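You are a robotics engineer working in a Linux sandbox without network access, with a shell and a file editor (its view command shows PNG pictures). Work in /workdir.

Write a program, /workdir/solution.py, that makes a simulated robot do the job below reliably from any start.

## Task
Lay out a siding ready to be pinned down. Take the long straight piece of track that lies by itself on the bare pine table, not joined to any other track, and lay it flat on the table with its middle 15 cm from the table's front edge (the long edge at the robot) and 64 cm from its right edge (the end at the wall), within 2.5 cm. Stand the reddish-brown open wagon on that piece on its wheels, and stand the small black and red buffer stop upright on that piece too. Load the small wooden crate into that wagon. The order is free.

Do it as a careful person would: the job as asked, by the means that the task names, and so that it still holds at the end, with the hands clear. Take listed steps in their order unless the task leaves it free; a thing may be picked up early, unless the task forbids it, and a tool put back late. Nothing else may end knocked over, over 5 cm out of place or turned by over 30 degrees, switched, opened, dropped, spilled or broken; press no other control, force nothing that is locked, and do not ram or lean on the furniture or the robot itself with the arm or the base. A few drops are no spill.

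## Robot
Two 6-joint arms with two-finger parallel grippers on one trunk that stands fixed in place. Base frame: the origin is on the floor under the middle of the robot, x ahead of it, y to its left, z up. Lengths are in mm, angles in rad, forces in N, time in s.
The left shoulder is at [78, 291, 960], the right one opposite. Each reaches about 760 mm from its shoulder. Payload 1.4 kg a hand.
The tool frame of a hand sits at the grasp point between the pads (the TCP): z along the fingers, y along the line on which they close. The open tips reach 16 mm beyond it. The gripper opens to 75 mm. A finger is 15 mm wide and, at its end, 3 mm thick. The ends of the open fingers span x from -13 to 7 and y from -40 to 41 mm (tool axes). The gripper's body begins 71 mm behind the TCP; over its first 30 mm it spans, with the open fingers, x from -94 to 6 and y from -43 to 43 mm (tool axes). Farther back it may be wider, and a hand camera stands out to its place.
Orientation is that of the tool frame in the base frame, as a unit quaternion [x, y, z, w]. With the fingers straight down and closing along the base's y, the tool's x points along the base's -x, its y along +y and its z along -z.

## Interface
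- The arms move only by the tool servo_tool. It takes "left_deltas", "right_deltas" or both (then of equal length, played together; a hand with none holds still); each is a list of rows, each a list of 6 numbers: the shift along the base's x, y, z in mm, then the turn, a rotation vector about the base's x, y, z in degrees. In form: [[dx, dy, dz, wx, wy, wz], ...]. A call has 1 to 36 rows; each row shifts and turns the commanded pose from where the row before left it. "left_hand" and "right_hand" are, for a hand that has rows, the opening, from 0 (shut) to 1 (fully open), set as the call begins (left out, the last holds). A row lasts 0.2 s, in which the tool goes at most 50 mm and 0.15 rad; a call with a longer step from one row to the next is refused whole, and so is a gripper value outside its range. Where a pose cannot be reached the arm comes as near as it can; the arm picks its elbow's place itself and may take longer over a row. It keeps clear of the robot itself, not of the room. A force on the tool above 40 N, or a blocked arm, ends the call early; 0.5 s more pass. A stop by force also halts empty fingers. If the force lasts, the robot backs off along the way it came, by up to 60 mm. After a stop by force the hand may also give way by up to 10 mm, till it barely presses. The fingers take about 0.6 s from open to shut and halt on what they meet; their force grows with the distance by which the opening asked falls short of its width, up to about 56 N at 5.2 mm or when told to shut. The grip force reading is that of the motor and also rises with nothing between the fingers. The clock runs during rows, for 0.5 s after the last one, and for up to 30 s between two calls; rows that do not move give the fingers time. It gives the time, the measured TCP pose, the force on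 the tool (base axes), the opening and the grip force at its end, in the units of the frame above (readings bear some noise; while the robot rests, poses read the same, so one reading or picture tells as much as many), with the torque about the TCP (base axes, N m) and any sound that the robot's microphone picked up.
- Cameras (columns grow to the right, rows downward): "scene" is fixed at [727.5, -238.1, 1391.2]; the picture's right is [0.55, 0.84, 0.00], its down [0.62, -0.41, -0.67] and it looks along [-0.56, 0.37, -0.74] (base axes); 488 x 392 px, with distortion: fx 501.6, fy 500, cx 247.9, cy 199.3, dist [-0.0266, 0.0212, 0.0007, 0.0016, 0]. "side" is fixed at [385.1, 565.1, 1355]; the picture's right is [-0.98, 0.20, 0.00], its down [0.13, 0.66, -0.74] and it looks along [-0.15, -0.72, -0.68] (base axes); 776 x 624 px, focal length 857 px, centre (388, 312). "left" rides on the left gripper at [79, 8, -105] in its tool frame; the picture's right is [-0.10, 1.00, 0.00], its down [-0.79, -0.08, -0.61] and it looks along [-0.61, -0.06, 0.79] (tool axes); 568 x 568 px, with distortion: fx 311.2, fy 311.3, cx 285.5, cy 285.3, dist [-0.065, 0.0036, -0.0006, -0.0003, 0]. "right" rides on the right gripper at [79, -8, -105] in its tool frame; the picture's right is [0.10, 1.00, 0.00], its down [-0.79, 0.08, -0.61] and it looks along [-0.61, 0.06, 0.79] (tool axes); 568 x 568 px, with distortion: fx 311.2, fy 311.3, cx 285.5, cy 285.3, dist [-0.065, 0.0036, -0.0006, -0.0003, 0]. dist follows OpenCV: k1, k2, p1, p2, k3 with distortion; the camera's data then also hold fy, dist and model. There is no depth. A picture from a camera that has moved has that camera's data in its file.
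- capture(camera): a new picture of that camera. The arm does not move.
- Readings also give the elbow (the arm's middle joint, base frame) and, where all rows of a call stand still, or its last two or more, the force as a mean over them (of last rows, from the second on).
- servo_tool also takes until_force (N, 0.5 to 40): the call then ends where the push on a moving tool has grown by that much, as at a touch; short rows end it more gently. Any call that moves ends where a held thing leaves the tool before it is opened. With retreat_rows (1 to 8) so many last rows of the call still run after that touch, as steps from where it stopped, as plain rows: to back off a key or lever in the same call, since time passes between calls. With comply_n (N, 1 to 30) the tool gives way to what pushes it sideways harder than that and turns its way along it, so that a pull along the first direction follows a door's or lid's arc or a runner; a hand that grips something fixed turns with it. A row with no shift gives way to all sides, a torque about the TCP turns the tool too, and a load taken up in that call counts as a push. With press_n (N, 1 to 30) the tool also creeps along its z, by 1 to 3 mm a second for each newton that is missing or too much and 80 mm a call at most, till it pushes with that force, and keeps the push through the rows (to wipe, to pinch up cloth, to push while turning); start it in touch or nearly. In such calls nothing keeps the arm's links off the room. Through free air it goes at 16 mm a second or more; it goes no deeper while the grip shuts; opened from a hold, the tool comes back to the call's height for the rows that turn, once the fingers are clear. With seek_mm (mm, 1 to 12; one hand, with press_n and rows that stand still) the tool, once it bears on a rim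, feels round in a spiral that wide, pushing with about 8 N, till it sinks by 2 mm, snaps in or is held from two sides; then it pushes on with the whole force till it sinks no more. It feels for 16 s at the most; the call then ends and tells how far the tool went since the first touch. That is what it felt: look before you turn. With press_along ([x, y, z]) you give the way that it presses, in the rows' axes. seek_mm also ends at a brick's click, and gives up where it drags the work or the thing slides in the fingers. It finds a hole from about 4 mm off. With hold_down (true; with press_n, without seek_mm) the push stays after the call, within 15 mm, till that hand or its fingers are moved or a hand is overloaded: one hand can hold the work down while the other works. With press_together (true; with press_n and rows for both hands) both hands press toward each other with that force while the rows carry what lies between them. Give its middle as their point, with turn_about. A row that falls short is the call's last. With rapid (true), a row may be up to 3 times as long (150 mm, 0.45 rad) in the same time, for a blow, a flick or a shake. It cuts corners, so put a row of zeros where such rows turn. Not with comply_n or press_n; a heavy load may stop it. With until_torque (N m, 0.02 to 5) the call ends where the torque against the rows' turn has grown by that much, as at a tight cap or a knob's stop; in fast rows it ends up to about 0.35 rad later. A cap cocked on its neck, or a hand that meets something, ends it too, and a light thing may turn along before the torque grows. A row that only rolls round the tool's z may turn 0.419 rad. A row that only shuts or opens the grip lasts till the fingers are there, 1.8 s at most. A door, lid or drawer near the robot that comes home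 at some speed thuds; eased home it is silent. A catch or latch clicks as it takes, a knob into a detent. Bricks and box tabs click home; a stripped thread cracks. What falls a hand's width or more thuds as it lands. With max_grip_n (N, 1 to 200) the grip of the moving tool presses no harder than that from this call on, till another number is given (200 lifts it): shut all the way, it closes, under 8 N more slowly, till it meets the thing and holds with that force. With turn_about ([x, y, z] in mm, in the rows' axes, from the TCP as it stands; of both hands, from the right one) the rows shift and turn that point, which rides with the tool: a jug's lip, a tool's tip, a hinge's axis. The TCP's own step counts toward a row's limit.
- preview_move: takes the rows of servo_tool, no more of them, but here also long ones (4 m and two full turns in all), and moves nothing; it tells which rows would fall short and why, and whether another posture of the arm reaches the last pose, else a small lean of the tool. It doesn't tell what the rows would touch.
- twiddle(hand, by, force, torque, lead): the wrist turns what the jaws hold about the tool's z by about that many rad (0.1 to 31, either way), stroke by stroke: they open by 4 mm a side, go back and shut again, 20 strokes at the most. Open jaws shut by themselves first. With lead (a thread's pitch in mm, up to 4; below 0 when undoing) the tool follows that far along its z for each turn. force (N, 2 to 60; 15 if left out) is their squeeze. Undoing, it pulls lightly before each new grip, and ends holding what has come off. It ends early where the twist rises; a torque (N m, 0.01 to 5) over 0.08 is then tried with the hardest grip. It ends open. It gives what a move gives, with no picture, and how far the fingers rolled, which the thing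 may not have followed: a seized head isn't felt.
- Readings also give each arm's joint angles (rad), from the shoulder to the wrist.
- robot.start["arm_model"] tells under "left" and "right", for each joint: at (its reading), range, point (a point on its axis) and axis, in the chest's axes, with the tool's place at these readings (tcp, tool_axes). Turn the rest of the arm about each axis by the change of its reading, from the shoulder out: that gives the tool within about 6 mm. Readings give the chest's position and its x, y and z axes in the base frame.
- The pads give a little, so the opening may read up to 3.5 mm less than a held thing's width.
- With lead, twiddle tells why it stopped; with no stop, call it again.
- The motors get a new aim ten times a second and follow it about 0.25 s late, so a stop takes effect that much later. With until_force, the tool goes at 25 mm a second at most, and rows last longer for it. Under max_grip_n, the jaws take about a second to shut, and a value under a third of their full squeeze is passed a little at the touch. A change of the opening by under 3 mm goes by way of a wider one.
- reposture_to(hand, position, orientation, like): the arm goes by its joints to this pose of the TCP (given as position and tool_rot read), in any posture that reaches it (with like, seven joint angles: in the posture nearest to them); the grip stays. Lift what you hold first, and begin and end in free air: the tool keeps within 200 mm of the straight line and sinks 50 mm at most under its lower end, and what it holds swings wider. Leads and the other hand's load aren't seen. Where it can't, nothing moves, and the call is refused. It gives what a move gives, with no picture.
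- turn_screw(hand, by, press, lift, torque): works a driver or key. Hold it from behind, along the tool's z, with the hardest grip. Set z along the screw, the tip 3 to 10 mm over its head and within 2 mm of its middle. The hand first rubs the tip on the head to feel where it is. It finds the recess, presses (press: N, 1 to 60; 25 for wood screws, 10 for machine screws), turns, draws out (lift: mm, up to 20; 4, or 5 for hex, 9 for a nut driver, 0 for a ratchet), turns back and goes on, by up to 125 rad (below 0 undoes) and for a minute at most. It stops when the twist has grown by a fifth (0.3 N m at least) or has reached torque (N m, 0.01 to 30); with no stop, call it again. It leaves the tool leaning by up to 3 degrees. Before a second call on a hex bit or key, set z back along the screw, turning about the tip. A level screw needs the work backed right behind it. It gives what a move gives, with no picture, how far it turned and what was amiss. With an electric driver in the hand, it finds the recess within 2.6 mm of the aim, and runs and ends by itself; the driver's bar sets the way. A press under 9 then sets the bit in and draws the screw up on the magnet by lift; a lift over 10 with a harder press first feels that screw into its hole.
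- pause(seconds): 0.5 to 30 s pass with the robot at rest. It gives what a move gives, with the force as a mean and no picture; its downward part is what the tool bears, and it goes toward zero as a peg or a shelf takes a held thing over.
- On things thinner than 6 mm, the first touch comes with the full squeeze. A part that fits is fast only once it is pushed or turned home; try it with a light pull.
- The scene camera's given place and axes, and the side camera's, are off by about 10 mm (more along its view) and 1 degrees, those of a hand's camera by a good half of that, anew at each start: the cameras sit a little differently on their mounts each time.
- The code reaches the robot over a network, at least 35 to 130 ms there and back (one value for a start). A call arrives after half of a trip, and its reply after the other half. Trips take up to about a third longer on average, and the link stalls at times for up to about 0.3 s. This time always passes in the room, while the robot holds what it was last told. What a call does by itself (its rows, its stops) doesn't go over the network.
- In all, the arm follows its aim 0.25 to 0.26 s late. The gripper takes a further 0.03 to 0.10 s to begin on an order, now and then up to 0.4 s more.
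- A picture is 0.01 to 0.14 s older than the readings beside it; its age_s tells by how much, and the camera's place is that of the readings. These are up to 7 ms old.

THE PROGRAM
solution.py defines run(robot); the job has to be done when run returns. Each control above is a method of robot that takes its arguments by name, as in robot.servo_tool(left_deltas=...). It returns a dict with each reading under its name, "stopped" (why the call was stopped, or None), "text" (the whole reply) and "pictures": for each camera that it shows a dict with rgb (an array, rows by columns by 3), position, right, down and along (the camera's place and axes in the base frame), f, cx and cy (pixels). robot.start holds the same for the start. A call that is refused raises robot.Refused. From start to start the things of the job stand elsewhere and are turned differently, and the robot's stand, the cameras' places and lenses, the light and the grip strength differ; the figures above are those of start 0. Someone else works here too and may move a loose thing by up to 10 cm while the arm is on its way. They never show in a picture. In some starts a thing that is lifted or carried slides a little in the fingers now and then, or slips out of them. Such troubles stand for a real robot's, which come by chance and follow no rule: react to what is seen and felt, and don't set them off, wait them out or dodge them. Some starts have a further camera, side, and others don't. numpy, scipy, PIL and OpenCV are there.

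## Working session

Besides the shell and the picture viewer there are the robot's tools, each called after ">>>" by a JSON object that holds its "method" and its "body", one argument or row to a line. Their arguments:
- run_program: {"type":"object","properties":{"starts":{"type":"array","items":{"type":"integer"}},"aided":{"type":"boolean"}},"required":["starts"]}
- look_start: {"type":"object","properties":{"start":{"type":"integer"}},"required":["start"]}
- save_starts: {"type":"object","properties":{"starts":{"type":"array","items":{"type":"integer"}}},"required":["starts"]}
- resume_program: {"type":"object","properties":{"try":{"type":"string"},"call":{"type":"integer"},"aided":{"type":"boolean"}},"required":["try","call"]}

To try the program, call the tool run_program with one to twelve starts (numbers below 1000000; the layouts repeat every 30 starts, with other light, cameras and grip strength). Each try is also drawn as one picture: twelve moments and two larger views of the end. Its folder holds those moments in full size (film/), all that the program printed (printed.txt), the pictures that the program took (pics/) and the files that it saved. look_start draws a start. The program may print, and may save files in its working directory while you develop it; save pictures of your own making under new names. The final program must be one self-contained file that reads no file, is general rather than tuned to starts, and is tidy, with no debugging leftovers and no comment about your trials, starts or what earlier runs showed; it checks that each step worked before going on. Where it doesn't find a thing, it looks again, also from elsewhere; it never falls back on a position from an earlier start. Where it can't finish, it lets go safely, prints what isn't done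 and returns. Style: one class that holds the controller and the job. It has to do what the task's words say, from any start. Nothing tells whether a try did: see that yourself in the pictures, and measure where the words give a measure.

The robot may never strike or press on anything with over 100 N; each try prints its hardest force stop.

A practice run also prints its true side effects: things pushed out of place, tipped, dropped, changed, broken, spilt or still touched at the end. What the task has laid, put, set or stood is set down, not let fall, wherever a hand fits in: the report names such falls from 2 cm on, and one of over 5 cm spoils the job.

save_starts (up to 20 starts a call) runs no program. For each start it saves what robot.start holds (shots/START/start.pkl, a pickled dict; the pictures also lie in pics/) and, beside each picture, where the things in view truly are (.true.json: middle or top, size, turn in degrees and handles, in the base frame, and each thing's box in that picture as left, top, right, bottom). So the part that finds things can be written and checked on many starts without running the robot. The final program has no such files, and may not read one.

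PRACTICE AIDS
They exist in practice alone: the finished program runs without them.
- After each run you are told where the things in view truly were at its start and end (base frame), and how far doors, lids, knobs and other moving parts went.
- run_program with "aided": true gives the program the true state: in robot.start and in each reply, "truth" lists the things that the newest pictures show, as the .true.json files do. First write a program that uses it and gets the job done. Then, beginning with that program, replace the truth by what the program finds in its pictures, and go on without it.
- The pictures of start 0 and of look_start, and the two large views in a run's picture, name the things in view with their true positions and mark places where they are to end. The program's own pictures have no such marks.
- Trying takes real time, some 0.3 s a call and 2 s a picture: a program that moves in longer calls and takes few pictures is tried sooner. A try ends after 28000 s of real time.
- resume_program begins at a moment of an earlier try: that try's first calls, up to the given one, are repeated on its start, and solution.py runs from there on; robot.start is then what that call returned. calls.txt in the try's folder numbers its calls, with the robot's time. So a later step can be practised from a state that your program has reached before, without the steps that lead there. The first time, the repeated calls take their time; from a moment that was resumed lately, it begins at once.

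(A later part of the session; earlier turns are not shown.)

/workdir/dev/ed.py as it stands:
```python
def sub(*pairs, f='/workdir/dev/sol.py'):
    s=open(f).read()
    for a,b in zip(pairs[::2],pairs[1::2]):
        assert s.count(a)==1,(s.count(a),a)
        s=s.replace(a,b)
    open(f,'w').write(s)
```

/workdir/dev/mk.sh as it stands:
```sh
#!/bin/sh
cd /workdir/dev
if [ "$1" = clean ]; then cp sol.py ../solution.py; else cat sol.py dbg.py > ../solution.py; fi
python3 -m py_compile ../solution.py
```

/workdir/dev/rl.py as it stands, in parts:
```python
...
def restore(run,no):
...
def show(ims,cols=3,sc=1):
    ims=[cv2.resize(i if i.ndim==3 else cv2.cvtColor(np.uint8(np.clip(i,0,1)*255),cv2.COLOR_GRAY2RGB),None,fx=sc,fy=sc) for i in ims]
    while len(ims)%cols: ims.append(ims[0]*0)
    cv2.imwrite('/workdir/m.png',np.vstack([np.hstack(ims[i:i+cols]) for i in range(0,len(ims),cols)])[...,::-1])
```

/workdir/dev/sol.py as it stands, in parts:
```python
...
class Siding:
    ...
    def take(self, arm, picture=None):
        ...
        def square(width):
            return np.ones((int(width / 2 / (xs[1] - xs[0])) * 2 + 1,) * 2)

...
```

```bash
cd /workdir/dev; sed -n 900,1380p sol.py
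```

```text
            if arm.load and arm.gap < arm.load.grips[0][3] - 6:
                self.let_go(arm).known = False
                raise Trouble("the load has slipped out of the fingers")
            if reply["stopped"]:
                arm.side[:] = 0
                raise Trouble(f"the {arm.name} arm was stopped: {reply['stopped']}")

    def open_to(self, arm, gap, **options):
        self.servo(arm, np.zeros((2, 6)), **{arm.name + "_hand": float(min(gap / FULL_GAP, 1))}, **options)

    def route(self, arm, joints, goal, pace):
        """Joint readings, a row's time apart, that lead the hand straight to a goal."""
        start, wanted = forward(arm, joints)[0], self.as_read(arm, goal)
        far = np.linalg.norm(difference(wanted, start)[3:]) > 30
        truly = inverse(arm, self.table_frame() @ goal[None], joints * [1, 1, 1, 1, 1, not far], 30)[0]
        end = inverse(arm, displaced(forward(arm, truly)[0], -arm.offset - arm.slack), truly, 10)[0][0]
        reached = forward(arm, end)[0][:3, 3]
        if np.linalg.norm(reached - wanted[:3, 3]) > 15:
            raise Trouble(f"a place is out of the {arm.name} arm's reach")
        way = reached - start[:3, 3]
        count = int(np.ceil(max(np.linalg.norm(way) / pace, np.abs(end - joints).max() / 4, 1)))
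        share = np.linspace(0, 1, count + 1)[1:, None]
        share -= 0.1 * np.sin(2 * np.pi * share)
        between = joints + share * (end - joints)
        hands = forward(arm, between)[0]
        hands[:, :3, 3] = start[:3, 3] + share * way
        return inverse(arm, hands, between, 6)[0]

    def move(self, arm, *goals, pace=28.0):
        """Go through hand frames in straight lines, leading each joint by its friction."""
        path = [arm.joints]
        for goal in goals:
            path.extend(self.route(arm, path[-1], goal, pace))
        commands = [arm.joints + arm.side * JOINT_PLAY]
        for before, after in zip(path, path[1:]):
            arm.side = np.clip(arm.side + (after - before) / 0.08, -1, 1)
            commands.append(after + arm.side * JOINT_PLAY)
        tools = forward(arm, np.array(commands))[0] @ np.linalg.inv(HAND_IN_TOOL)
        rows = []
        for row in difference(tools[1:], tools[:-1]):
            parts = 1 + int(max(np.linalg.norm(row[:3]) / 49, np.linalg.norm(row[3:]) / 8.4))
            rows += [row / parts] * parts
        self.servo(arm, np.array(rows + [np.zeros(6)]))
        error = difference(forward(arm, path[-1])[0], arm.reading)
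        if np.linalg.norm(error * [1, 1, 0.6, 2, 2, 2]) > 20:
            arm.failed.append(goals[-1])
            raise Trouble(f"the {arm.name} arm did not get where it was sent")

    def miss(self, arm, goal):
        """By how many mm the hand misses a goal; what counts most lies along the closing line."""
        error = pose_of(np.linalg.inv(goal) @ self.hand(arm))
        return np.linalg.norm(error * [0.4, 1, 0.5, 0.4, 0.2, 0.5])

    def settle(self, arm, goal, tolerance, pace=8.0):
        for _ in range(4):
            self.move(arm, goal, pace=pace)
            if self.miss(arm, goal) < tolerance:
                break

    def raised(self, arm, height):
        """The hand as it is, but at least that high."""
        hand = self.hand(arm)
        return shift(z=max(0, height - hand[2, 3])) @ hand

    def park(self, arm):
        if not arm.parked:
            self.move(arm, self.raised(arm, HOVER + 20), self.from_base(*PARKING[arm.name]))
            arm.parked = True

    def travel(self, arm, goal):
        """Take an empty hand to a place above the things, with the other arm out of the way."""
        self.park(self.right if arm is self.left else self.left)
        arm.parked = False
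        if np.linalg.norm((goal - self.hand(arm))[:2, 3]) > 100:
            self.move(arm, self.raised(arm, HOVER + 10), shift(z=25 * (goal[2, 3] < 100)) @ goal, goal)
        else:
            self.move(arm, self.raised(arm, HOVER), goal)

    # ------------------------------------------------------------ planning

    def effort(self, arm, hands, rise=45.0):
        """How awkward it is for an arm to reach these frames and to rise from them; inf if it can't."""
        cost, joints = 0, arm.home * [1, 1, 1, 1, 1, 0]
        high = shift(z=rise) @ hands
        for goals, rounds in ((self.table_frame() @ hands, 22), (self.table_frame() @ high, 6),
                              (self.as_read(arm, high), 6), (self.as_read(arm, hands), 6)):
            joints, miss = inverse(arm, goals, joints, rounds)
            spare = np.minimum(joints - arm.limits[:, 0], arm.limits[:, 1] - joints).min(1)
            clear = (carry(goals, HAND_HULL)[..., ::2] - PLATE_CLEARANCE).max(-1).min(-1)
            awkward = (ramp(joints[:, 2], 55, LEAST_ELBOW) ** 2 * 2 + ramp(spare, 18, 0) ** 2 * 4
                       + ramp(clear, 20, 0) * 2)
            cost = np.maximum(cost, np.where((miss < 0.5) & (spare > 0) & (clear > 0), awkward, np.inf))
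        for failed in arm.failed:
            error = difference(hands, failed) * [1, 1, 0.2, 2, 2, 1]
            cost += 20 * ramp(np.linalg.norm(error, axis=1), 50, 20)
        return cost

    def room(self, points, *ignored):
        """For each set of points, how near it comes to the board or to a thing that isn't ignored."""
        board = Record(name="board", size=(600, 300, BOARD_HEIGHT),
                       pose=np.r_[self.board.pose[:2] + [-600, 300], 0, 0, 0, 0])
        others = [thing for thing in self.things if thing.known and not thing.held and thing not in ignored]
        return np.min([distance(points, other, True) for other in others + [board]], axis=(0, -1))

    def opening(self, hands, thing, bearer):
        """For each hand the best gap to open to around a thing, and the cost of the tightness."""
        ignored = [thing, bearer, bearer and self.track]
        margins = np.array([3.0] if bearer is self.wagon else [10, 7, 5, 3.5, 2.5])
        gaps = thing.grips[0][3] + 2 * margins
        play = np.array([np.minimum(margin, self.room(carry(hands, finger_points(gap)), *ignored) + 1)
                         for margin, gap in zip(margins, gaps)])
        shut = self.room(carry(hands, finger_points(thing.grips[0][3])), *ignored)
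        best = np.minimum(play.max(0), shut + 1)
        return gaps[play.argmax(0)], np.where(best < 2, np.inf, 12 * ramp(best, 7, 2) ** 2)

    def plan(self, thing, places):
        """The easiest arm, hold and place to move a thing by, or None."""
        if not places:
            return None
        targets = np.array([self.target(place) for place in places])
        bearer = places[0].on
        free = self.room(carry(targets, footprint(thing)), thing, bearer, bearer and self.track)
        place_cost = [place.cost for place in places] + np.where(free < 5, np.inf, 6 * ramp(free, 30, 5) ** 2)
        best = None
        for arm in self.arms:
            if thing.held:
                holds, gaps = np.linalg.inv(frame(thing.pose))[None], [FULL_GAP]
                hold_cost = np.array([0 if arm.load is thing else np.inf])
            else:
                leans = PLAIN_LEANS + SIDE_LEANS * (thing in (self.wagon, self.stop))
                options = [(hand_frame(x, 0, z + 6 * abs(np.sin(np.radians(lean))), heading, lean, roll),
                            cost + abs(lean) / (3 if thing is self.track else 8) + 0.55 * abs(roll))
                           for x, z, heading, _, cost in thing.grips for lean, roll in leans]
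                holds = np.array([hold for hold, _ in options])
                picks = frame(thing.pose) @ holds
                gaps, tight = self.opening(picks, thing, self.track if thing.pose[2] > 1 else None)
                detour = np.abs(difference(picks, self.hand(arm))[:, 5]) / 90
                hold_cost = [cost for _, cost in options] + tight + self.effort(arm, picks)
                hold_cost += 1.5 if arm.parked else np.minimum(detour, 1.5)
            pairs = [(i, j) for i in np.argsort(hold_cost)[:14] for j in np.argsort(place_cost)[:90]
                     if np.isfinite(hold_cost[i] + place_cost[j])]
            if not pairs:
                continue
            i, j = np.array(pairs).T
            drops = targets[j] @ holds[i]
            cost = hold_cost[i] + place_cost[j] + self.effort(arm, drops)
            swing = wrap(np.array([place.pose[5] for place in places]) - self.where(thing)[5]
                         + (bearer.pose[5] if bearer else 0))
            cost += self.opening(drops, thing, bearer)[1] + np.abs(swing[j]) / 120
            if bearer:
                cost[np.abs(drops[:, :3, 1] @ frame(bearer.pose)[:3, 0]) > 0.5] = np.inf
            k = cost.argmin()
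            if np.isfinite(cost[k]) and (best is None or cost[k] < best.cost):
                best = Record(cost=cost[k], arm=arm, hold=holds[i[k]], gap=gaps[i[k]], place=places[j[k]])
        return best

    @staticmethod
    def target(place):
        return frame(place.pose) if place.on is None else frame(place.on.pose) @ frame(place.pose)

    def places_for(self, thing):
        """Where a thing is to end: poses on what bears it, each with a cost."""
        def place(on, x, y, z, yaw, cost):
            return Record(on=on, pose=np.array([x, y, z, 0, 0, yaw], float), cost=cost)

        if thing is self.track:
            return [place(None, *self.goal, 0, 180 * np.round(self.where(thing)[5] / 180), 0)]
        if thing is self.crate:
            return [place(self.wagon, 0, 0, BED_HEIGHT, yaw, 0) for yaw in range(0, 360, 90)]
        if thing is self.stop:
            return [place(self.track, x, 0, RAIL_HEIGHT, yaw, 5.2 - abs(x) / 25 + 3 * ((x > 0) == (yaw > 0)))
                    for x in (-130, -110, -85, -60, 60, 85, 110, 130) for yaw in (0, 180)]
        xs = np.arange(-75, 76, 25)
        return [place(self.track, x, 0, RAIL_HEIGHT, yaw, abs(x) / 60) for x in xs for yaw in (0, 180)]

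    def from_path(self, points):
        """How far each set of points is from the ground that the track has yet to cross."""
        start = self.track.pose * ON_TABLE
        way = np.r_[self.goal - start[:2], 0, 0, 0, wrap(-start[5], 180)] * (not self.track_laid())
        steps = [Record(name="track", size=(*self.track.size[:2], 100), pose=start + share * way)
                 for share in np.linspace(0, 1, 9)]
        return np.min([distance(points, step) for step in steps], axis=(0, -1))

    def places_aside(self, thing):
        """Places on the bare table where a thing can wait, clear of the track's way."""
        if thing is self.track:
            return [Record(on=None, pose=thing.taken_from, cost=0)]
        rows = (50, 85, (GOAL_FROM_FRONT + 15 + self.board.pose[1]) / 2)
        poses = np.array([[x, y, 0, 0, 0, yaw] for x in self.goal[0] + np.arange(-270, 121, 30)
                          for y in rows for yaw in range(0, 360, 45)])
        clear = self.from_path(carry(np.array([frame(pose) for pose in poses]), footprint(thing)))
        now = self.where(thing)
        way, turned = np.linalg.norm(poses[:, :2] - now[:2], axis=1), wrap(poses[:, 5] - now[5])
        costs = (way / 70 + 4 * (poses[:, 5] % min(thing.period, 180) != 0)
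                 + ramp(clear, 30, 14) * 3 + ramp(self.in_base(poses)[:, 0], 320, 270) * 6)
        if self.track_laid():
            costs += np.abs(poses[:, 0] - self.goal[0] + 50) / 30
        futile = (way < 25) & (np.abs(wrap(turned, min(thing.period, 180))) < 20) & (not thing.held)
        return [Record(on=None, pose=poses[i], cost=costs[i]) for i in np.flatnonzero((clear > 14) & ~futile)]

    def where(self, thing):
        """The pose of a thing on the table, also while it is held."""
        holder = [arm for arm in self.arms if arm.load is thing]
        return pose_of(self.hand(holder[0]) @ frame(thing.pose)) if holder else thing.pose

    def choose(self, thing, aside):
        """A plan to the thing's own place, or else, or if so told, to one where it can wait."""
        bearer = {self.wagon: self.track, self.stop: self.track, self.crate: self.wagon}.get(thing)
        plan = None
        if not aside and (bearer is None or bearer.known):
            plan = self.plan(thing, self.places_for(thing))
        if plan is None and (thing.held or thing is not self.track):
            plan = self.plan(thing, self.places_aside(thing))
        return plan

    # ------------------------------------------------------------ picking and placing

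    def approach(self, thing, aside):
        """Bring an open hand over a thing and plan anew by what it sees there, till the plan stands."""
        plan = None
        for _ in range(5):
            last, plan = plan, self.choose(thing, aside)
            if plan is None:
                raise Trouble(f"there is no way to take the {thing.name}")
            hover = frame(thing.pose) @ plan.hold
            hover[2, 3] = HOVER
            if last and self.miss(plan.arm, hover) < 20:
                return plan
            if last and last.arm is not plan.arm:
                last.arm.failed.append(frame(thing.pose) @ last.hold)
            self.travel(plan.arm, hover)
            if thing not in self.look(plan.arm).seen:
                thing.known = False
                plan.arm.failed.append(frame(thing.pose) @ plan.hold)
                raise Trouble(f"the {thing.name} is not where it was")
        raise Trouble(f"the hand does not come to rest over the {thing.name}")

    def grasp(self, thing, plan):
        arm = plan.arm
        self.open_to(arm, plan.gap)
        above = thing.size[2] + 7 - plan.hold[2, 3]
        for height, tolerance in ((above, 2.0), (6, 3.0) if thing is self.track else (0, 2.0)):
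            for _ in range(4):
                goal = shift(z=height) @ frame(thing.pose) @ plan.hold
                self.settle(arm, goal, 1.2)
                seen = thing in self.look(arm).seen
                miss = self.miss(arm, shift(z=height) @ frame(thing.pose) @ plan.hold)
                if miss > 20 or not thing.known or (height == above and not seen):
                    arm.failed.append(goal)
                    raise Trouble(f"the {thing.name} has moved")
                if miss < tolerance:
                    break
        if thing is self.track:
            self.move(arm, shift(z=-3 - 2 * min(thing.misses, 3)) @ frame(thing.pose) @ plan.hold, pace=3)
        self.open_to(arm, 0, max_grip_n=thing.force)
        self.servo(arm, np.zeros((2, 6)))
        if abs(arm.gap - thing.grips[0][3] + 1) > 3.5:
            self.open_to(arm, max(plan.gap, arm.gap + 6))
            arm.failed.append(goal)
            thing.misses += 1
            raise Trouble(f"the fingers did not close on the {thing.name}")
        inside = pose_of(np.linalg.inv(self.hand(arm)) @ frame(thing.pose))
        inside[[1, 3, 5]] = pose_of(np.linalg.inv(plan.hold))[[1, 3, 5]]
        thing.taken_from, thing.pose, thing.grasped = thing.pose, inside.copy(), inside
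        thing.held, thing.placed, arm.load = True, False, thing
        if thing is self.wagon and self.loaded(self.crate):
            self.crate.known = False

    def let_go(self, arm):
        thing = arm.load
        thing.pose[:] = self.where(thing) * [1, 1, 1, 0, 0, 1]
        thing.held, arm.load = False, None
        return thing

    def holding_at(self, arm, target, height):
        """The hand frame that holds the load that high over a target."""
        return shift(z=height) @ target @ np.linalg.inv(frame(arm.load.pose))

    def bring(self, arm, target):
        """Carry the load over a target, as low as what lies on the way allows."""
        thing = arm.load
        points = np.r_[carry(frame(thing.pose), footprint(thing)), finger_points(arm.gap)]
        now = frame(self.where(thing) * ON_TABLE)
        for height in (18, 30, 42, 48):
            start, end = self.holding_at(arm, now, height), self.holding_at(arm, target, height - target[2, 3])
            readings = forward(arm, self.route(arm, self.route(arm, arm.joints, start, 100)[-1], end, 8))[0]
            hands = np.linalg.inv(self.table_frame()) @ displaced(readings, arm.offset + arm.slack)
            if height > target[2, 3] + 10 and self.room(carry(hands, points)).min() > 8.5:
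                break
        self.settle(arm, start, 3)
        self.look(arm)
        self.move(arm, self.holding_at(arm, target, height - target[2, 3]), pace=16)
        self.look(arm)

    def set_down(self, arm, place, aside):
        thing = arm.load
        for _ in range(4):
            target = self.target(place)
            self.bring(arm, target)
            bearer_there = place.on is None or place.on.known
            free = self.room(carry(self.target(place), footprint(thing)), place.on)
            if bearer_there and free > 3 and np.abs(self.target(place) - target)[:2, 3].max() < 15:
                break
            plan = self.choose(thing, aside)
            if plan is None:
                raise Trouble(f"the place for the {thing.name} is no longer free")
            place = plan.place
        tolerance = 3.0 if place.on is None else 1.6 if thing is self.crate else 1.1
        above, lowest = 6.0, -2.5
        if place.on is self.wagon:
            rim = self.wagon.size[2] - BED_HEIGHT
            tips = carry(np.linalg.inv(frame(thing.pose)), finger_points(arm.gap))[:, 2].min()
            above, lowest = rim + 7, rim + 5.5 - tips
        for _ in range(6):
            self.settle(arm, self.holding_at(arm, self.target(place), above), 0.6 * tolerance, 5)
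            self.look(arm)
            miss = self.miss(arm, self.holding_at(arm, self.target(place), above))
            if miss > 12 or (place.on and not place.on.known):
                raise Trouble(f"the place for the {thing.name} has moved")
            if miss < tolerance:
                break
        for height in ((above + lowest) / 2, lowest) if place.on is self.wagon else (lowest,):
            self.move(arm, self.holding_at(arm, self.target(place), height), pace=2.5)
        self.release(arm, place.on)
        thing.pose[2] = self.target(place)[2, 3]

    def release(self, arm, bearer=None):
        """Open the fingers and rise. Fingers caught between the wagon's walls first go a little up."""
        gap = self.opening(self.hand(arm)[None], arm.load, bearer)[0][0]
        self.open_to(arm, gap)
        for _ in range(3):
            if bearer is self.wagon and arm.gap < gap - 2:
                self.open_to(arm, 0)
                self.move(arm, shift(z=4) @ self.hand(arm), pace=2.5)
                self.open_to(arm, gap)
        self.let_go(arm)
        self.move(arm, self.raised(arm, HOVER + 5), pace=8)

    def transfer(self, thing, aside=False):
        """Move a thing to its place or aside, and see how it stands there."""
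        plan = self.choose(thing, aside) if thing.held else self.approach(thing, aside)
        if plan is None:
            raise Trouble(f"there is no place for the {thing.name}")
        if aside or thing.held or not self.stands(thing, strict=True):
            if not thing.held:
                self.grasp(thing, plan)
            self.set_down(plan.arm, plan.place, aside)
            self.open_to(plan.arm, FULL_GAP)
            if thing is self.track:
                self.look_over([thing])
            elif thing not in self.look(plan.arm).seen:
                thing.known = False
        thing.placed = thing.known and self.stands(thing, strict=True)

    def pull_out(self, thing):
        """Drag a small thing away from the shoulder plate, which bars a proper hold on it."""
        def hand(x, aside, height):
            return self.from_base(x, self.in_base(thing.pose)[1] + aside, TABLE_HEIGHT + height, 0, -14)

        arm, x = self.left, max(self.in_base(thing.pose)[0] - 5, PLATE_FRONT + 3)
        self.travel(arm, hand(x + 60, 0, HOVER))
        self.open_to(arm, 60)
        self.settle(arm, hand(x + 50, 0, 25), 2)
        self.look(arm)
        if not thing.known:
            raise Trouble(f"the {thing.name} is not where it was")
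        end = max((hand(max(x + 35, 235), aside, 2) for aside in (0, 35, -35, 70)),
                  key=lambda place: min(self.room(carry(place, footprint(thing) * 2), thing), 15))
        self.move(arm, hand(x + 5, 0, 7), pace=8)
        self.move(arm, hand(x, 0, 0), pace=3)
        thing.known = False
        self.open_to(arm, 0, max_grip_n=thing.force)
        self.move(arm, end, pace=8)
        self.open_to(arm, FULL_GAP)
        self.move(arm, self.raised(arm, HOVER), pace=8)
        self.look(arm)

    def recover(self):
        """After trouble, take the hands up and open those that hold nothing."""
        for arm in self.arms:
            if not arm.parked:
                self.move(arm, shift(z=10) @ self.raised(arm, 20 if arm.load else HOVER), pace=8)
                if not arm.load:
                    self.open_to(arm, FULL_GAP)

    def leave(self, arm):
        """Lower whatever is still held till it is borne, let go of it and clear the hand away."""
        if arm.load:
            depth = max(self.where(arm.load)[2], 0) + 2
            down = np.tile([0, 0, -2.0, 0, 0, 0], (int(min(depth / 2 + 1, 36)), 1))
            self.read(self.robot.servo_tool(**{arm.name + "_deltas": down.tolist()}, until_force=8))
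            self.release(arm)
        self.park(arm)

    def attempt(self, action, *arguments):
        """Do something; tells whether it went without trouble."""
        try:
            action(*arguments)
        except (Trouble, self.robot.Refused) as trouble:
            print("Trouble:", trouble)
            return False
        return True

    # ------------------------------------------------------------ the job

    def stands(self, thing, strict=False):
        """Whether a thing is where the job wants it. Strict is for a look from close by."""
        if thing is self.track:
            return (np.linalg.norm(thing.pose[:2] - self.goal) < (9 if strict else 18)
                    and abs(wrap(thing.pose[5], 180)) < 8)
        if thing is self.crate:
            return self.loaded(thing)
        x, y, _, _, _, yaw = relative(thing, self.track)
        if thing is self.stop:
            return abs(x) < 155 and abs(y) + 6 * abs(np.sin(np.radians(yaw))) < (3.3 if strict else 7)
        return abs(x) < 135 and abs(y) + 19 * abs(np.sin(np.radians(yaw))) < (2 if strict else 4.5)

    def track_laid(self):
        return self.track.placed and self.stands(self.track)

    def undone(self):
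        return [thing for thing in self.things if not self.loaded(thing)
                and not (thing.known and thing.placed and self.stands(thing))]

    def in_the_way(self):
        return [thing for thing in self.things[1:] if not self.loaded(thing)
                and self.from_path(carry(frame(thing.pose), footprint(thing))) < 10]

    def hinders(self, other, thing):
        """Whether a thing could be taken if another one were not there."""
        other.known = False
        plan = self.choose(thing, False)
        other.known = True
        return plan is not None and not self.loaded(other)

    def step(self):
        """Do the next move of the job, or see that the job is done."""
        if self.goal is None:
            self.survey()
        for thing in self.things:
            if thing.held:
                self.transfer(thing, thing is not self.track and not self.track_laid())
        missing = [thing for thing in self.things if not thing.known]
        if missing:
            self.look_over(missing)
        if not self.undone() or (not self.track_laid() and (self.track.placed or not self.in_the_way())):
            self.look_over(self.things)
        if not self.undone():
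            self.done = True
            return
        thing = self.undone()[0]
        movable = self.in_the_way() if thing is self.track else []
        if not movable and self.choose(thing, False) is None:
            movable = [other for other in self.things[1:] if other is not thing and self.hinders(other, thing)]
        if movable:
            plans = [self.choose(other, True) for other in movable]
            thing = movable[int(np.argmin([plan.cost if plan else np.inf for plan in plans]))]
        if thing is self.stop and self.in_base(thing.pose)[0] < 250 and not self.choose(thing, bool(movable)):
            self.pull_out(thing)
        else:
            self.transfer(thing, bool(movable))

    def run(self):
        troubles = 0
        for _ in range(24):
            if not self.attempt(self.step):
                troubles += 1
                self.attempt(self.recover)
            if self.done or troubles > 8:
                break
        for arm in self.arms:
            self.attempt(self.leave, arm)
        if self.done:
            print("The siding is laid out.")
        else:
            print("Not done:", ", ".join(f"the {thing.name} is not in its place" for thing in self.undone())
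                  or "the last check")


def run(robot):
    Siding(robot).run()
```

```bash
cd /workdir/dev; cp sol.py sol_v21.py; cat > p.py <<'EOF'
from ed import sub
sub('''                image = np.maximum(image, cv2.morphologyEx(image, cv2.MORPH_CLOSE, square(31)) - pine)
''','''                walls = cv2.morphologyEx(image, cv2.MORPH_OPEN, square(4))
                image = np.maximum(image, cv2.morphologyEx(walls, cv2.MORPH_CLOSE, square(31)) - pine)
''')
EOF
python3 p.py; cat e19.py; ls ../runs | tail -30
```

```text
# replay all looks of runs with the present code; report where the outcome differs from the log
from rl import *
import re
for run in sys.argv[1:]:
    st,calls,fs,ST=load(run); log={int(l.split()[0]):l for l in open(f'../runs/{run}/log.txt') if '  look ' in l}
    for no in sorted(ST):
        if no not in log: continue
        S,arm=restore(run,no); b={t:(t.known,t.pose.copy()) for t in S.things}; v=S.look(arm)
        old={m[0]:np.array(m[1].split(),float) for m in re.findall(r' (tr|wa|bu|cr)\((.*?)\)',log[no])}; o=''
        for t in S.things:
            n=t.name[:2]
            if (t in v.seen)!=(n in old): o+=' %s %s'%(n,'NEW' if t in v.seen else 'gone(d%.0f e%.0f)'%(np.linalg.norm((t.pose-v.eye[0]*np.eye(6)[0]-v.eye[1]*np.eye(6)[1])[:2]),v.eye[2]))
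            elif n in old and np.abs(old[n][:2]-t.pose[:2]).max()>3: o+=' %s %s->%s'%(n,old[n][:2],t.pose[:2])
            if b[t][0] and not t.known: o+=' %s LOST'%n
        if o: print(run[-7:],no,o,flush=True)
018_start22
018_start23
018_start24
018_start25
018_start26
018_start27
018_start28
018_start29
019_start20
020_start20
020_start23
020_start50
020_start80
021_start20
022_start20
022_start38
022_start50
022_start54
022_start58
022_start80
023_start31
023_start32
023_start33
023_start34
023_start35
023_start36
023_start53
023_start58
024_start34
025_start34
```

```bash
cd /workdir/dev; (timeout 550 python3 e19.py 023_start53 023_start31 023_start32 023_start33 > /tmp/a.txt 2>&1 &  timeout 550 python3 e19.py 023_start36 023_start58 022_start20 022_start38 > /tmp/b.txt 2>&1; wait); cut -c1-150 /tmp/a.txt /tmp/b.txt | head -70
```

```text
start53 54  wa gone(d337 e105)
start53 59  wa gone(d103 e96)
start53 64  wa gone(d110 e92)
start53 69  wa gone(d112 e94)
start53 71  wa gone(d107 e93)
start53 76  wa gone(d102 e114)
start53 88  wa LOST
start53 153  wa gone(d340 e117) cr gone(d484 e117)
start53 157  wa gone(d334 e83)
start53 159  wa gone(d368 e73)
start53 163  wa gone(d373 e115)
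start53 165  tr NEW
start53 167  tr NEW
start53 169  wa NEW cr gone(d272 e80)
start53 172  tr NEW wa NEW cr gone(d260 e99)
start53 177  tr [369.7 151.7]->[353.76 151.78]
start53 179  cr gone(d274 e101)
start53 184  cr gone(d276 e68)
start53 186  cr gone(d274 e57)
start53 316  bu gone(d345 e133)
start53 321  bu gone(d344 e136)
start31 74  cr gone(d234 e95)
start31 118  cr gone(d220 e93)
start32 87  wa [433.3 226.1]->[436.51 230.73]
start32 144  wa [362.4 162.4]->[369.06 146.89]
start32 146  wa gone(d188 e126)
start32 150  wa gone(d189 e138)
start32 162  wa [357.8 147.2]->[369.24 147.55]
start32 164  cr LOST
start33 156  wa gone(d189 e179)
start33 217  cr gone(d284 e131)
start33 226  cr LOST
start36 142  cr gone(d372 e151)
start36 145  cr gone(d378 e121)
start36 151  cr gone(d376 e146)
start58 127  wa gone(d191 e177)
start58 142  wa [304.1 153. ]->[309.8  153.21]
start20 94  wa gone(d195 e119)
start20 144  cr gone(d356 e144)
start20 146  cr gone(d380 e131)
start20 150  cr gone(d369 e148)
start20 156  wa [250.1 150. ]->[263.37 149.27]
start20 164  cr LOST
start20 175  wa gone(d83 e100)
start20 177  wa gone(d70 e92)
start38 156  wa gone(d183 e173)
start38 169  wa [301.  148.9]->[311.34 149.41]
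```

```bash
cd /workdir/dev; cat rl.py | head -40; grep -E "^(54|59|64|69|71|76|88) " ../runs/023_start53/log.txt | cut -c1-260;  grep -E "^(156|164|175|177) " ../runs/022_start20/log.txt | cut -c1-260
```

```text
# restore the state before a recorded look
import sys,pickle,glob,types,time
from sol import *
import sol
exec(open('/workdir/dev/dbg.py').read().split('class _Rec')[0])
np.set_printoptions(suppress=True,linewidth=200,precision=2)
_C={}
def load(run):
    if run not in _C:
        _C.clear(); D='/workdir/runs/'+run; st,calls=pickle.load(open(D+'/calls.pkl','rb'))
        fs=[f for f in sorted(glob.glob(D+'/pics/*.png')) if '/000_' not in f]
        _C[run]=st,calls,dict(zip([i+1 for i,c in enumerate(calls) if c[0]=='capture'],fs)),pickle.load(open(D+'/states.pkl','rb'))
    return _C[run]
def restore(run,no):
    st,calls,fs,ST=load(run); d,name=pickle.loads(ST[no]); S=Siding(Record(start=st)); memo={}
    old=list(d['arms'])+list(d['things'])+list(d['marks']); new=list(S.arms)+list(S.things)+list(S.marks)
    m={id(a):b for a,b in zip(old,new)}
    for a,b in zip(old,new):
        for k,v in a.__dict__.items():
            if k not in ('parts','lines','grips','size','force','limits'): setattr(b,k,m.get(id(v),v))
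    S.table[:]=d['table']; S.goal=d['goal']
    p=dict(calls[no-1][2]['pictures'][name],rgb=cv2.imread(fs[no])[...,::-1].copy())
    S.robot.capture=lambda camera:{'pictures':{camera:p}}; S.rgb=p['rgb']; S.truth=calls[no-1][2].get('truth')
    return S,getattr(S,name)
def show(ims,cols=3,sc=1):
    ims=[cv2.resize(i if i.ndim==3 else cv2.cvtColor(np.uint8(np.clip(i,0,1)*255),cv2.COLOR_GRAY2RGB),None,fx=sc,fy=sc) for i in ims]
    while len(ims)%cols: ims.append(ims[0]*0)
    cv2.imwrite('/workdir/m.png',np.vstack([np.hstack(ims[i:i+cols]) for i in range(0,len(ims),cols)])[...,::-1])
156   278s   look l tip 185.2 147.8 14.5  tr(311.7 149.9 -0.1) wa(250.1 150.0 175.0) HELD(-3.1 1.3 2.6 -0.1 -0.5 -0.2) at(170.0 149.6 10.0 -2.1 -0.9 -180.0) f96p49b38w14 T stop rel -137.2 0.0 16.0 yaw 0 tilt 2
164   298s   look r tip 400.2 149.4 58.2  tr(311.7 149.2 -0.3) f64b74t188 T trk(303 290) 
164   298s TROUBLE the crate is not where it was
175   331s   look l tip 369.0 221.5 21.1  tr(311.7 148.9 -0.3) wa(263.6 156.7 -0.3) cr(369.2 220.9 3.4) f52b107b60t85w57c45 T trk(303 290) 
177   333s   look l tip 369.9 221.0 14.1  tr(311.6 148.6 -0.2) wa(263.8 156.5 -0.5) cr(368.9 220.9 5.7) f51b109b57t79w63c30 T trk(303 290) 
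```

```bash
cd /workdir/dev; grep -E "^ *(54|59|64|69|71|76|88) " ../runs/023_start53/log.txt | cut -c1-230
cat > e21.py <<'EOF'
from rl import *
ims=[]
for run,no in (('022_start20',175),('023_start32',144),('023_start53',59),('022_start38',169)):
    S,arm=restore(run,no); v=S.take(arm)
    ims+=[S.rgb,v.classes['red']]
show(ims,4,0.7)
EOF
python3 e21.py
```

```text
 54   119s   look r tip 450.1 165.8 23.7  tr(320.6 69.9 -0.2) wa(434.1 69.4 -0.2) cr(449.1 166.4 40.5) p175b57b38t46w55c34 T trk(320 210) 
 59   124s   look r tip 447.0 167.6 16.6  tr(320.6 69.8 -0.2) wa(428.0 68.2 -0.0) cr(449.0 166.8 41.3) p180b54b33t35w60c38 T trk(320 210) 
 64   128s   look r tip 446.6 163.9 10.2  tr(320.6 70.3 0.1) wa(429.3 67.6 -0.0) cr(449.2 166.6 41.5) p161b52b32t29w51c45 T trk(320 210) 
 69   132s   look r tip 449.7 168.8 14.2  tr(320.6 70.4 0.1) wa(434.9 68.9 -0.0) cr(449.2 166.5 42.2) p180b52b33t17w54c42 T trk(320 210) 
 71   134s   look r tip 449.3 166.7 13.7  tr(320.6 69.9 -0.2) wa(440.4 68.6 -0.1) cr(448.9 166.7 42.6) p175b54b34t23w70c44 T trk(320 210) 
 76   140s   look r tip 450.1 166.9 33.7  tr(320.6 69.7 -0.2) wa(429.7 68.7 0.1) HELD(0.0 0.0 0.0 0.0 0.0 0.0) at(449.9 167.3 19.1 0.2 -0.0 42.2) p193b61b38t41w38 T crate rel 128.7 97.6 27.0 yaw -47 tilt 0
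 88   165s   look l tip 428.8 70.8 53.2  tr(320.6 68.4 -0.0) cr(443.6 222.6 -4.5) f134p110r30t158c33 T trk(320 210) 
 88   165s TROUBLE the wagon is not where it was
```

View /workdir/m.png

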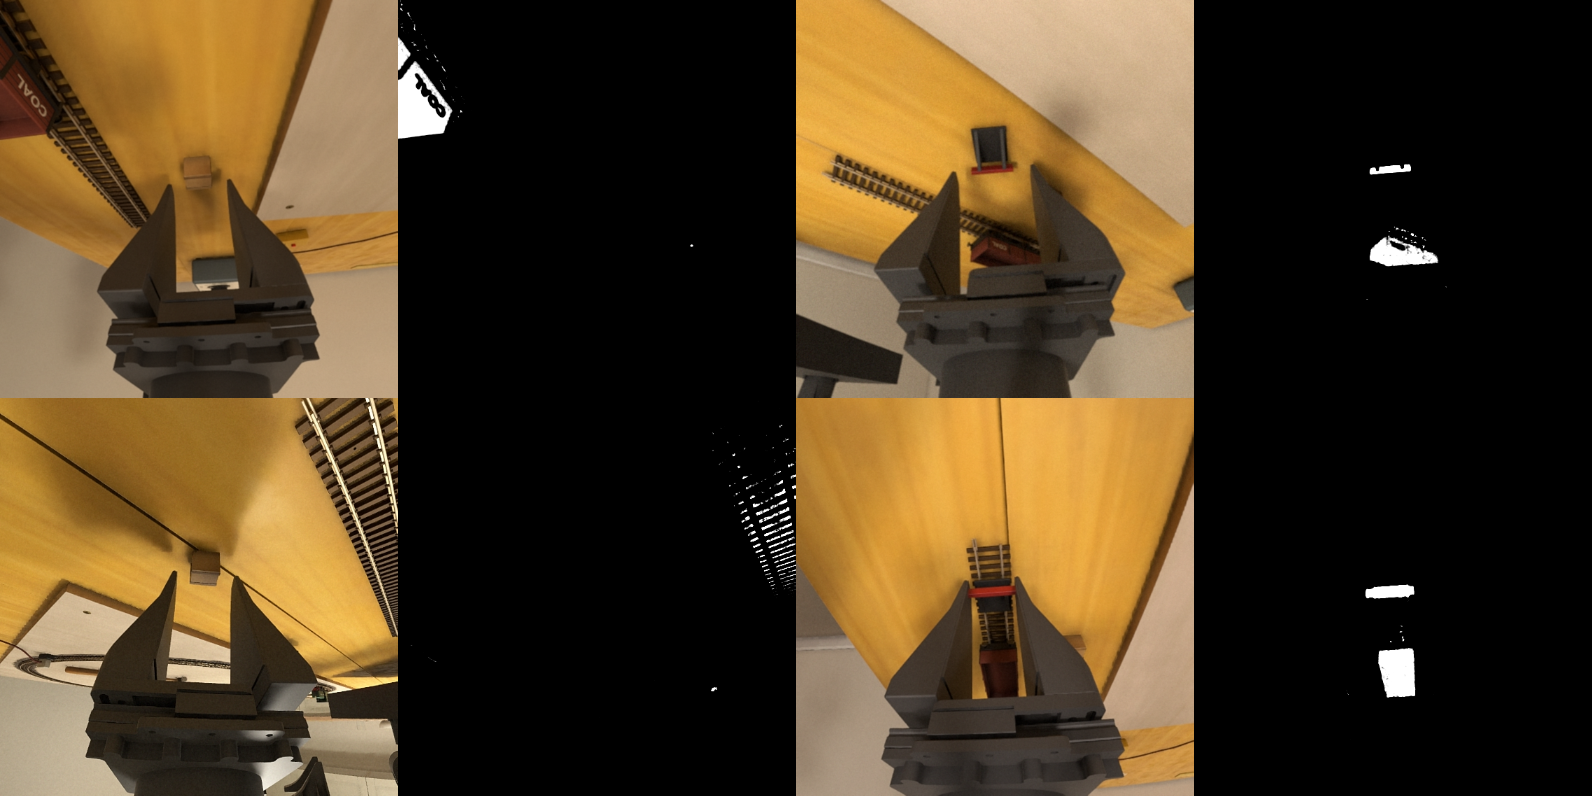

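```bash
cd /workdir/dev; ./mk.sh; cp sol.py sol_v22.py
```

```text
(no output)
```

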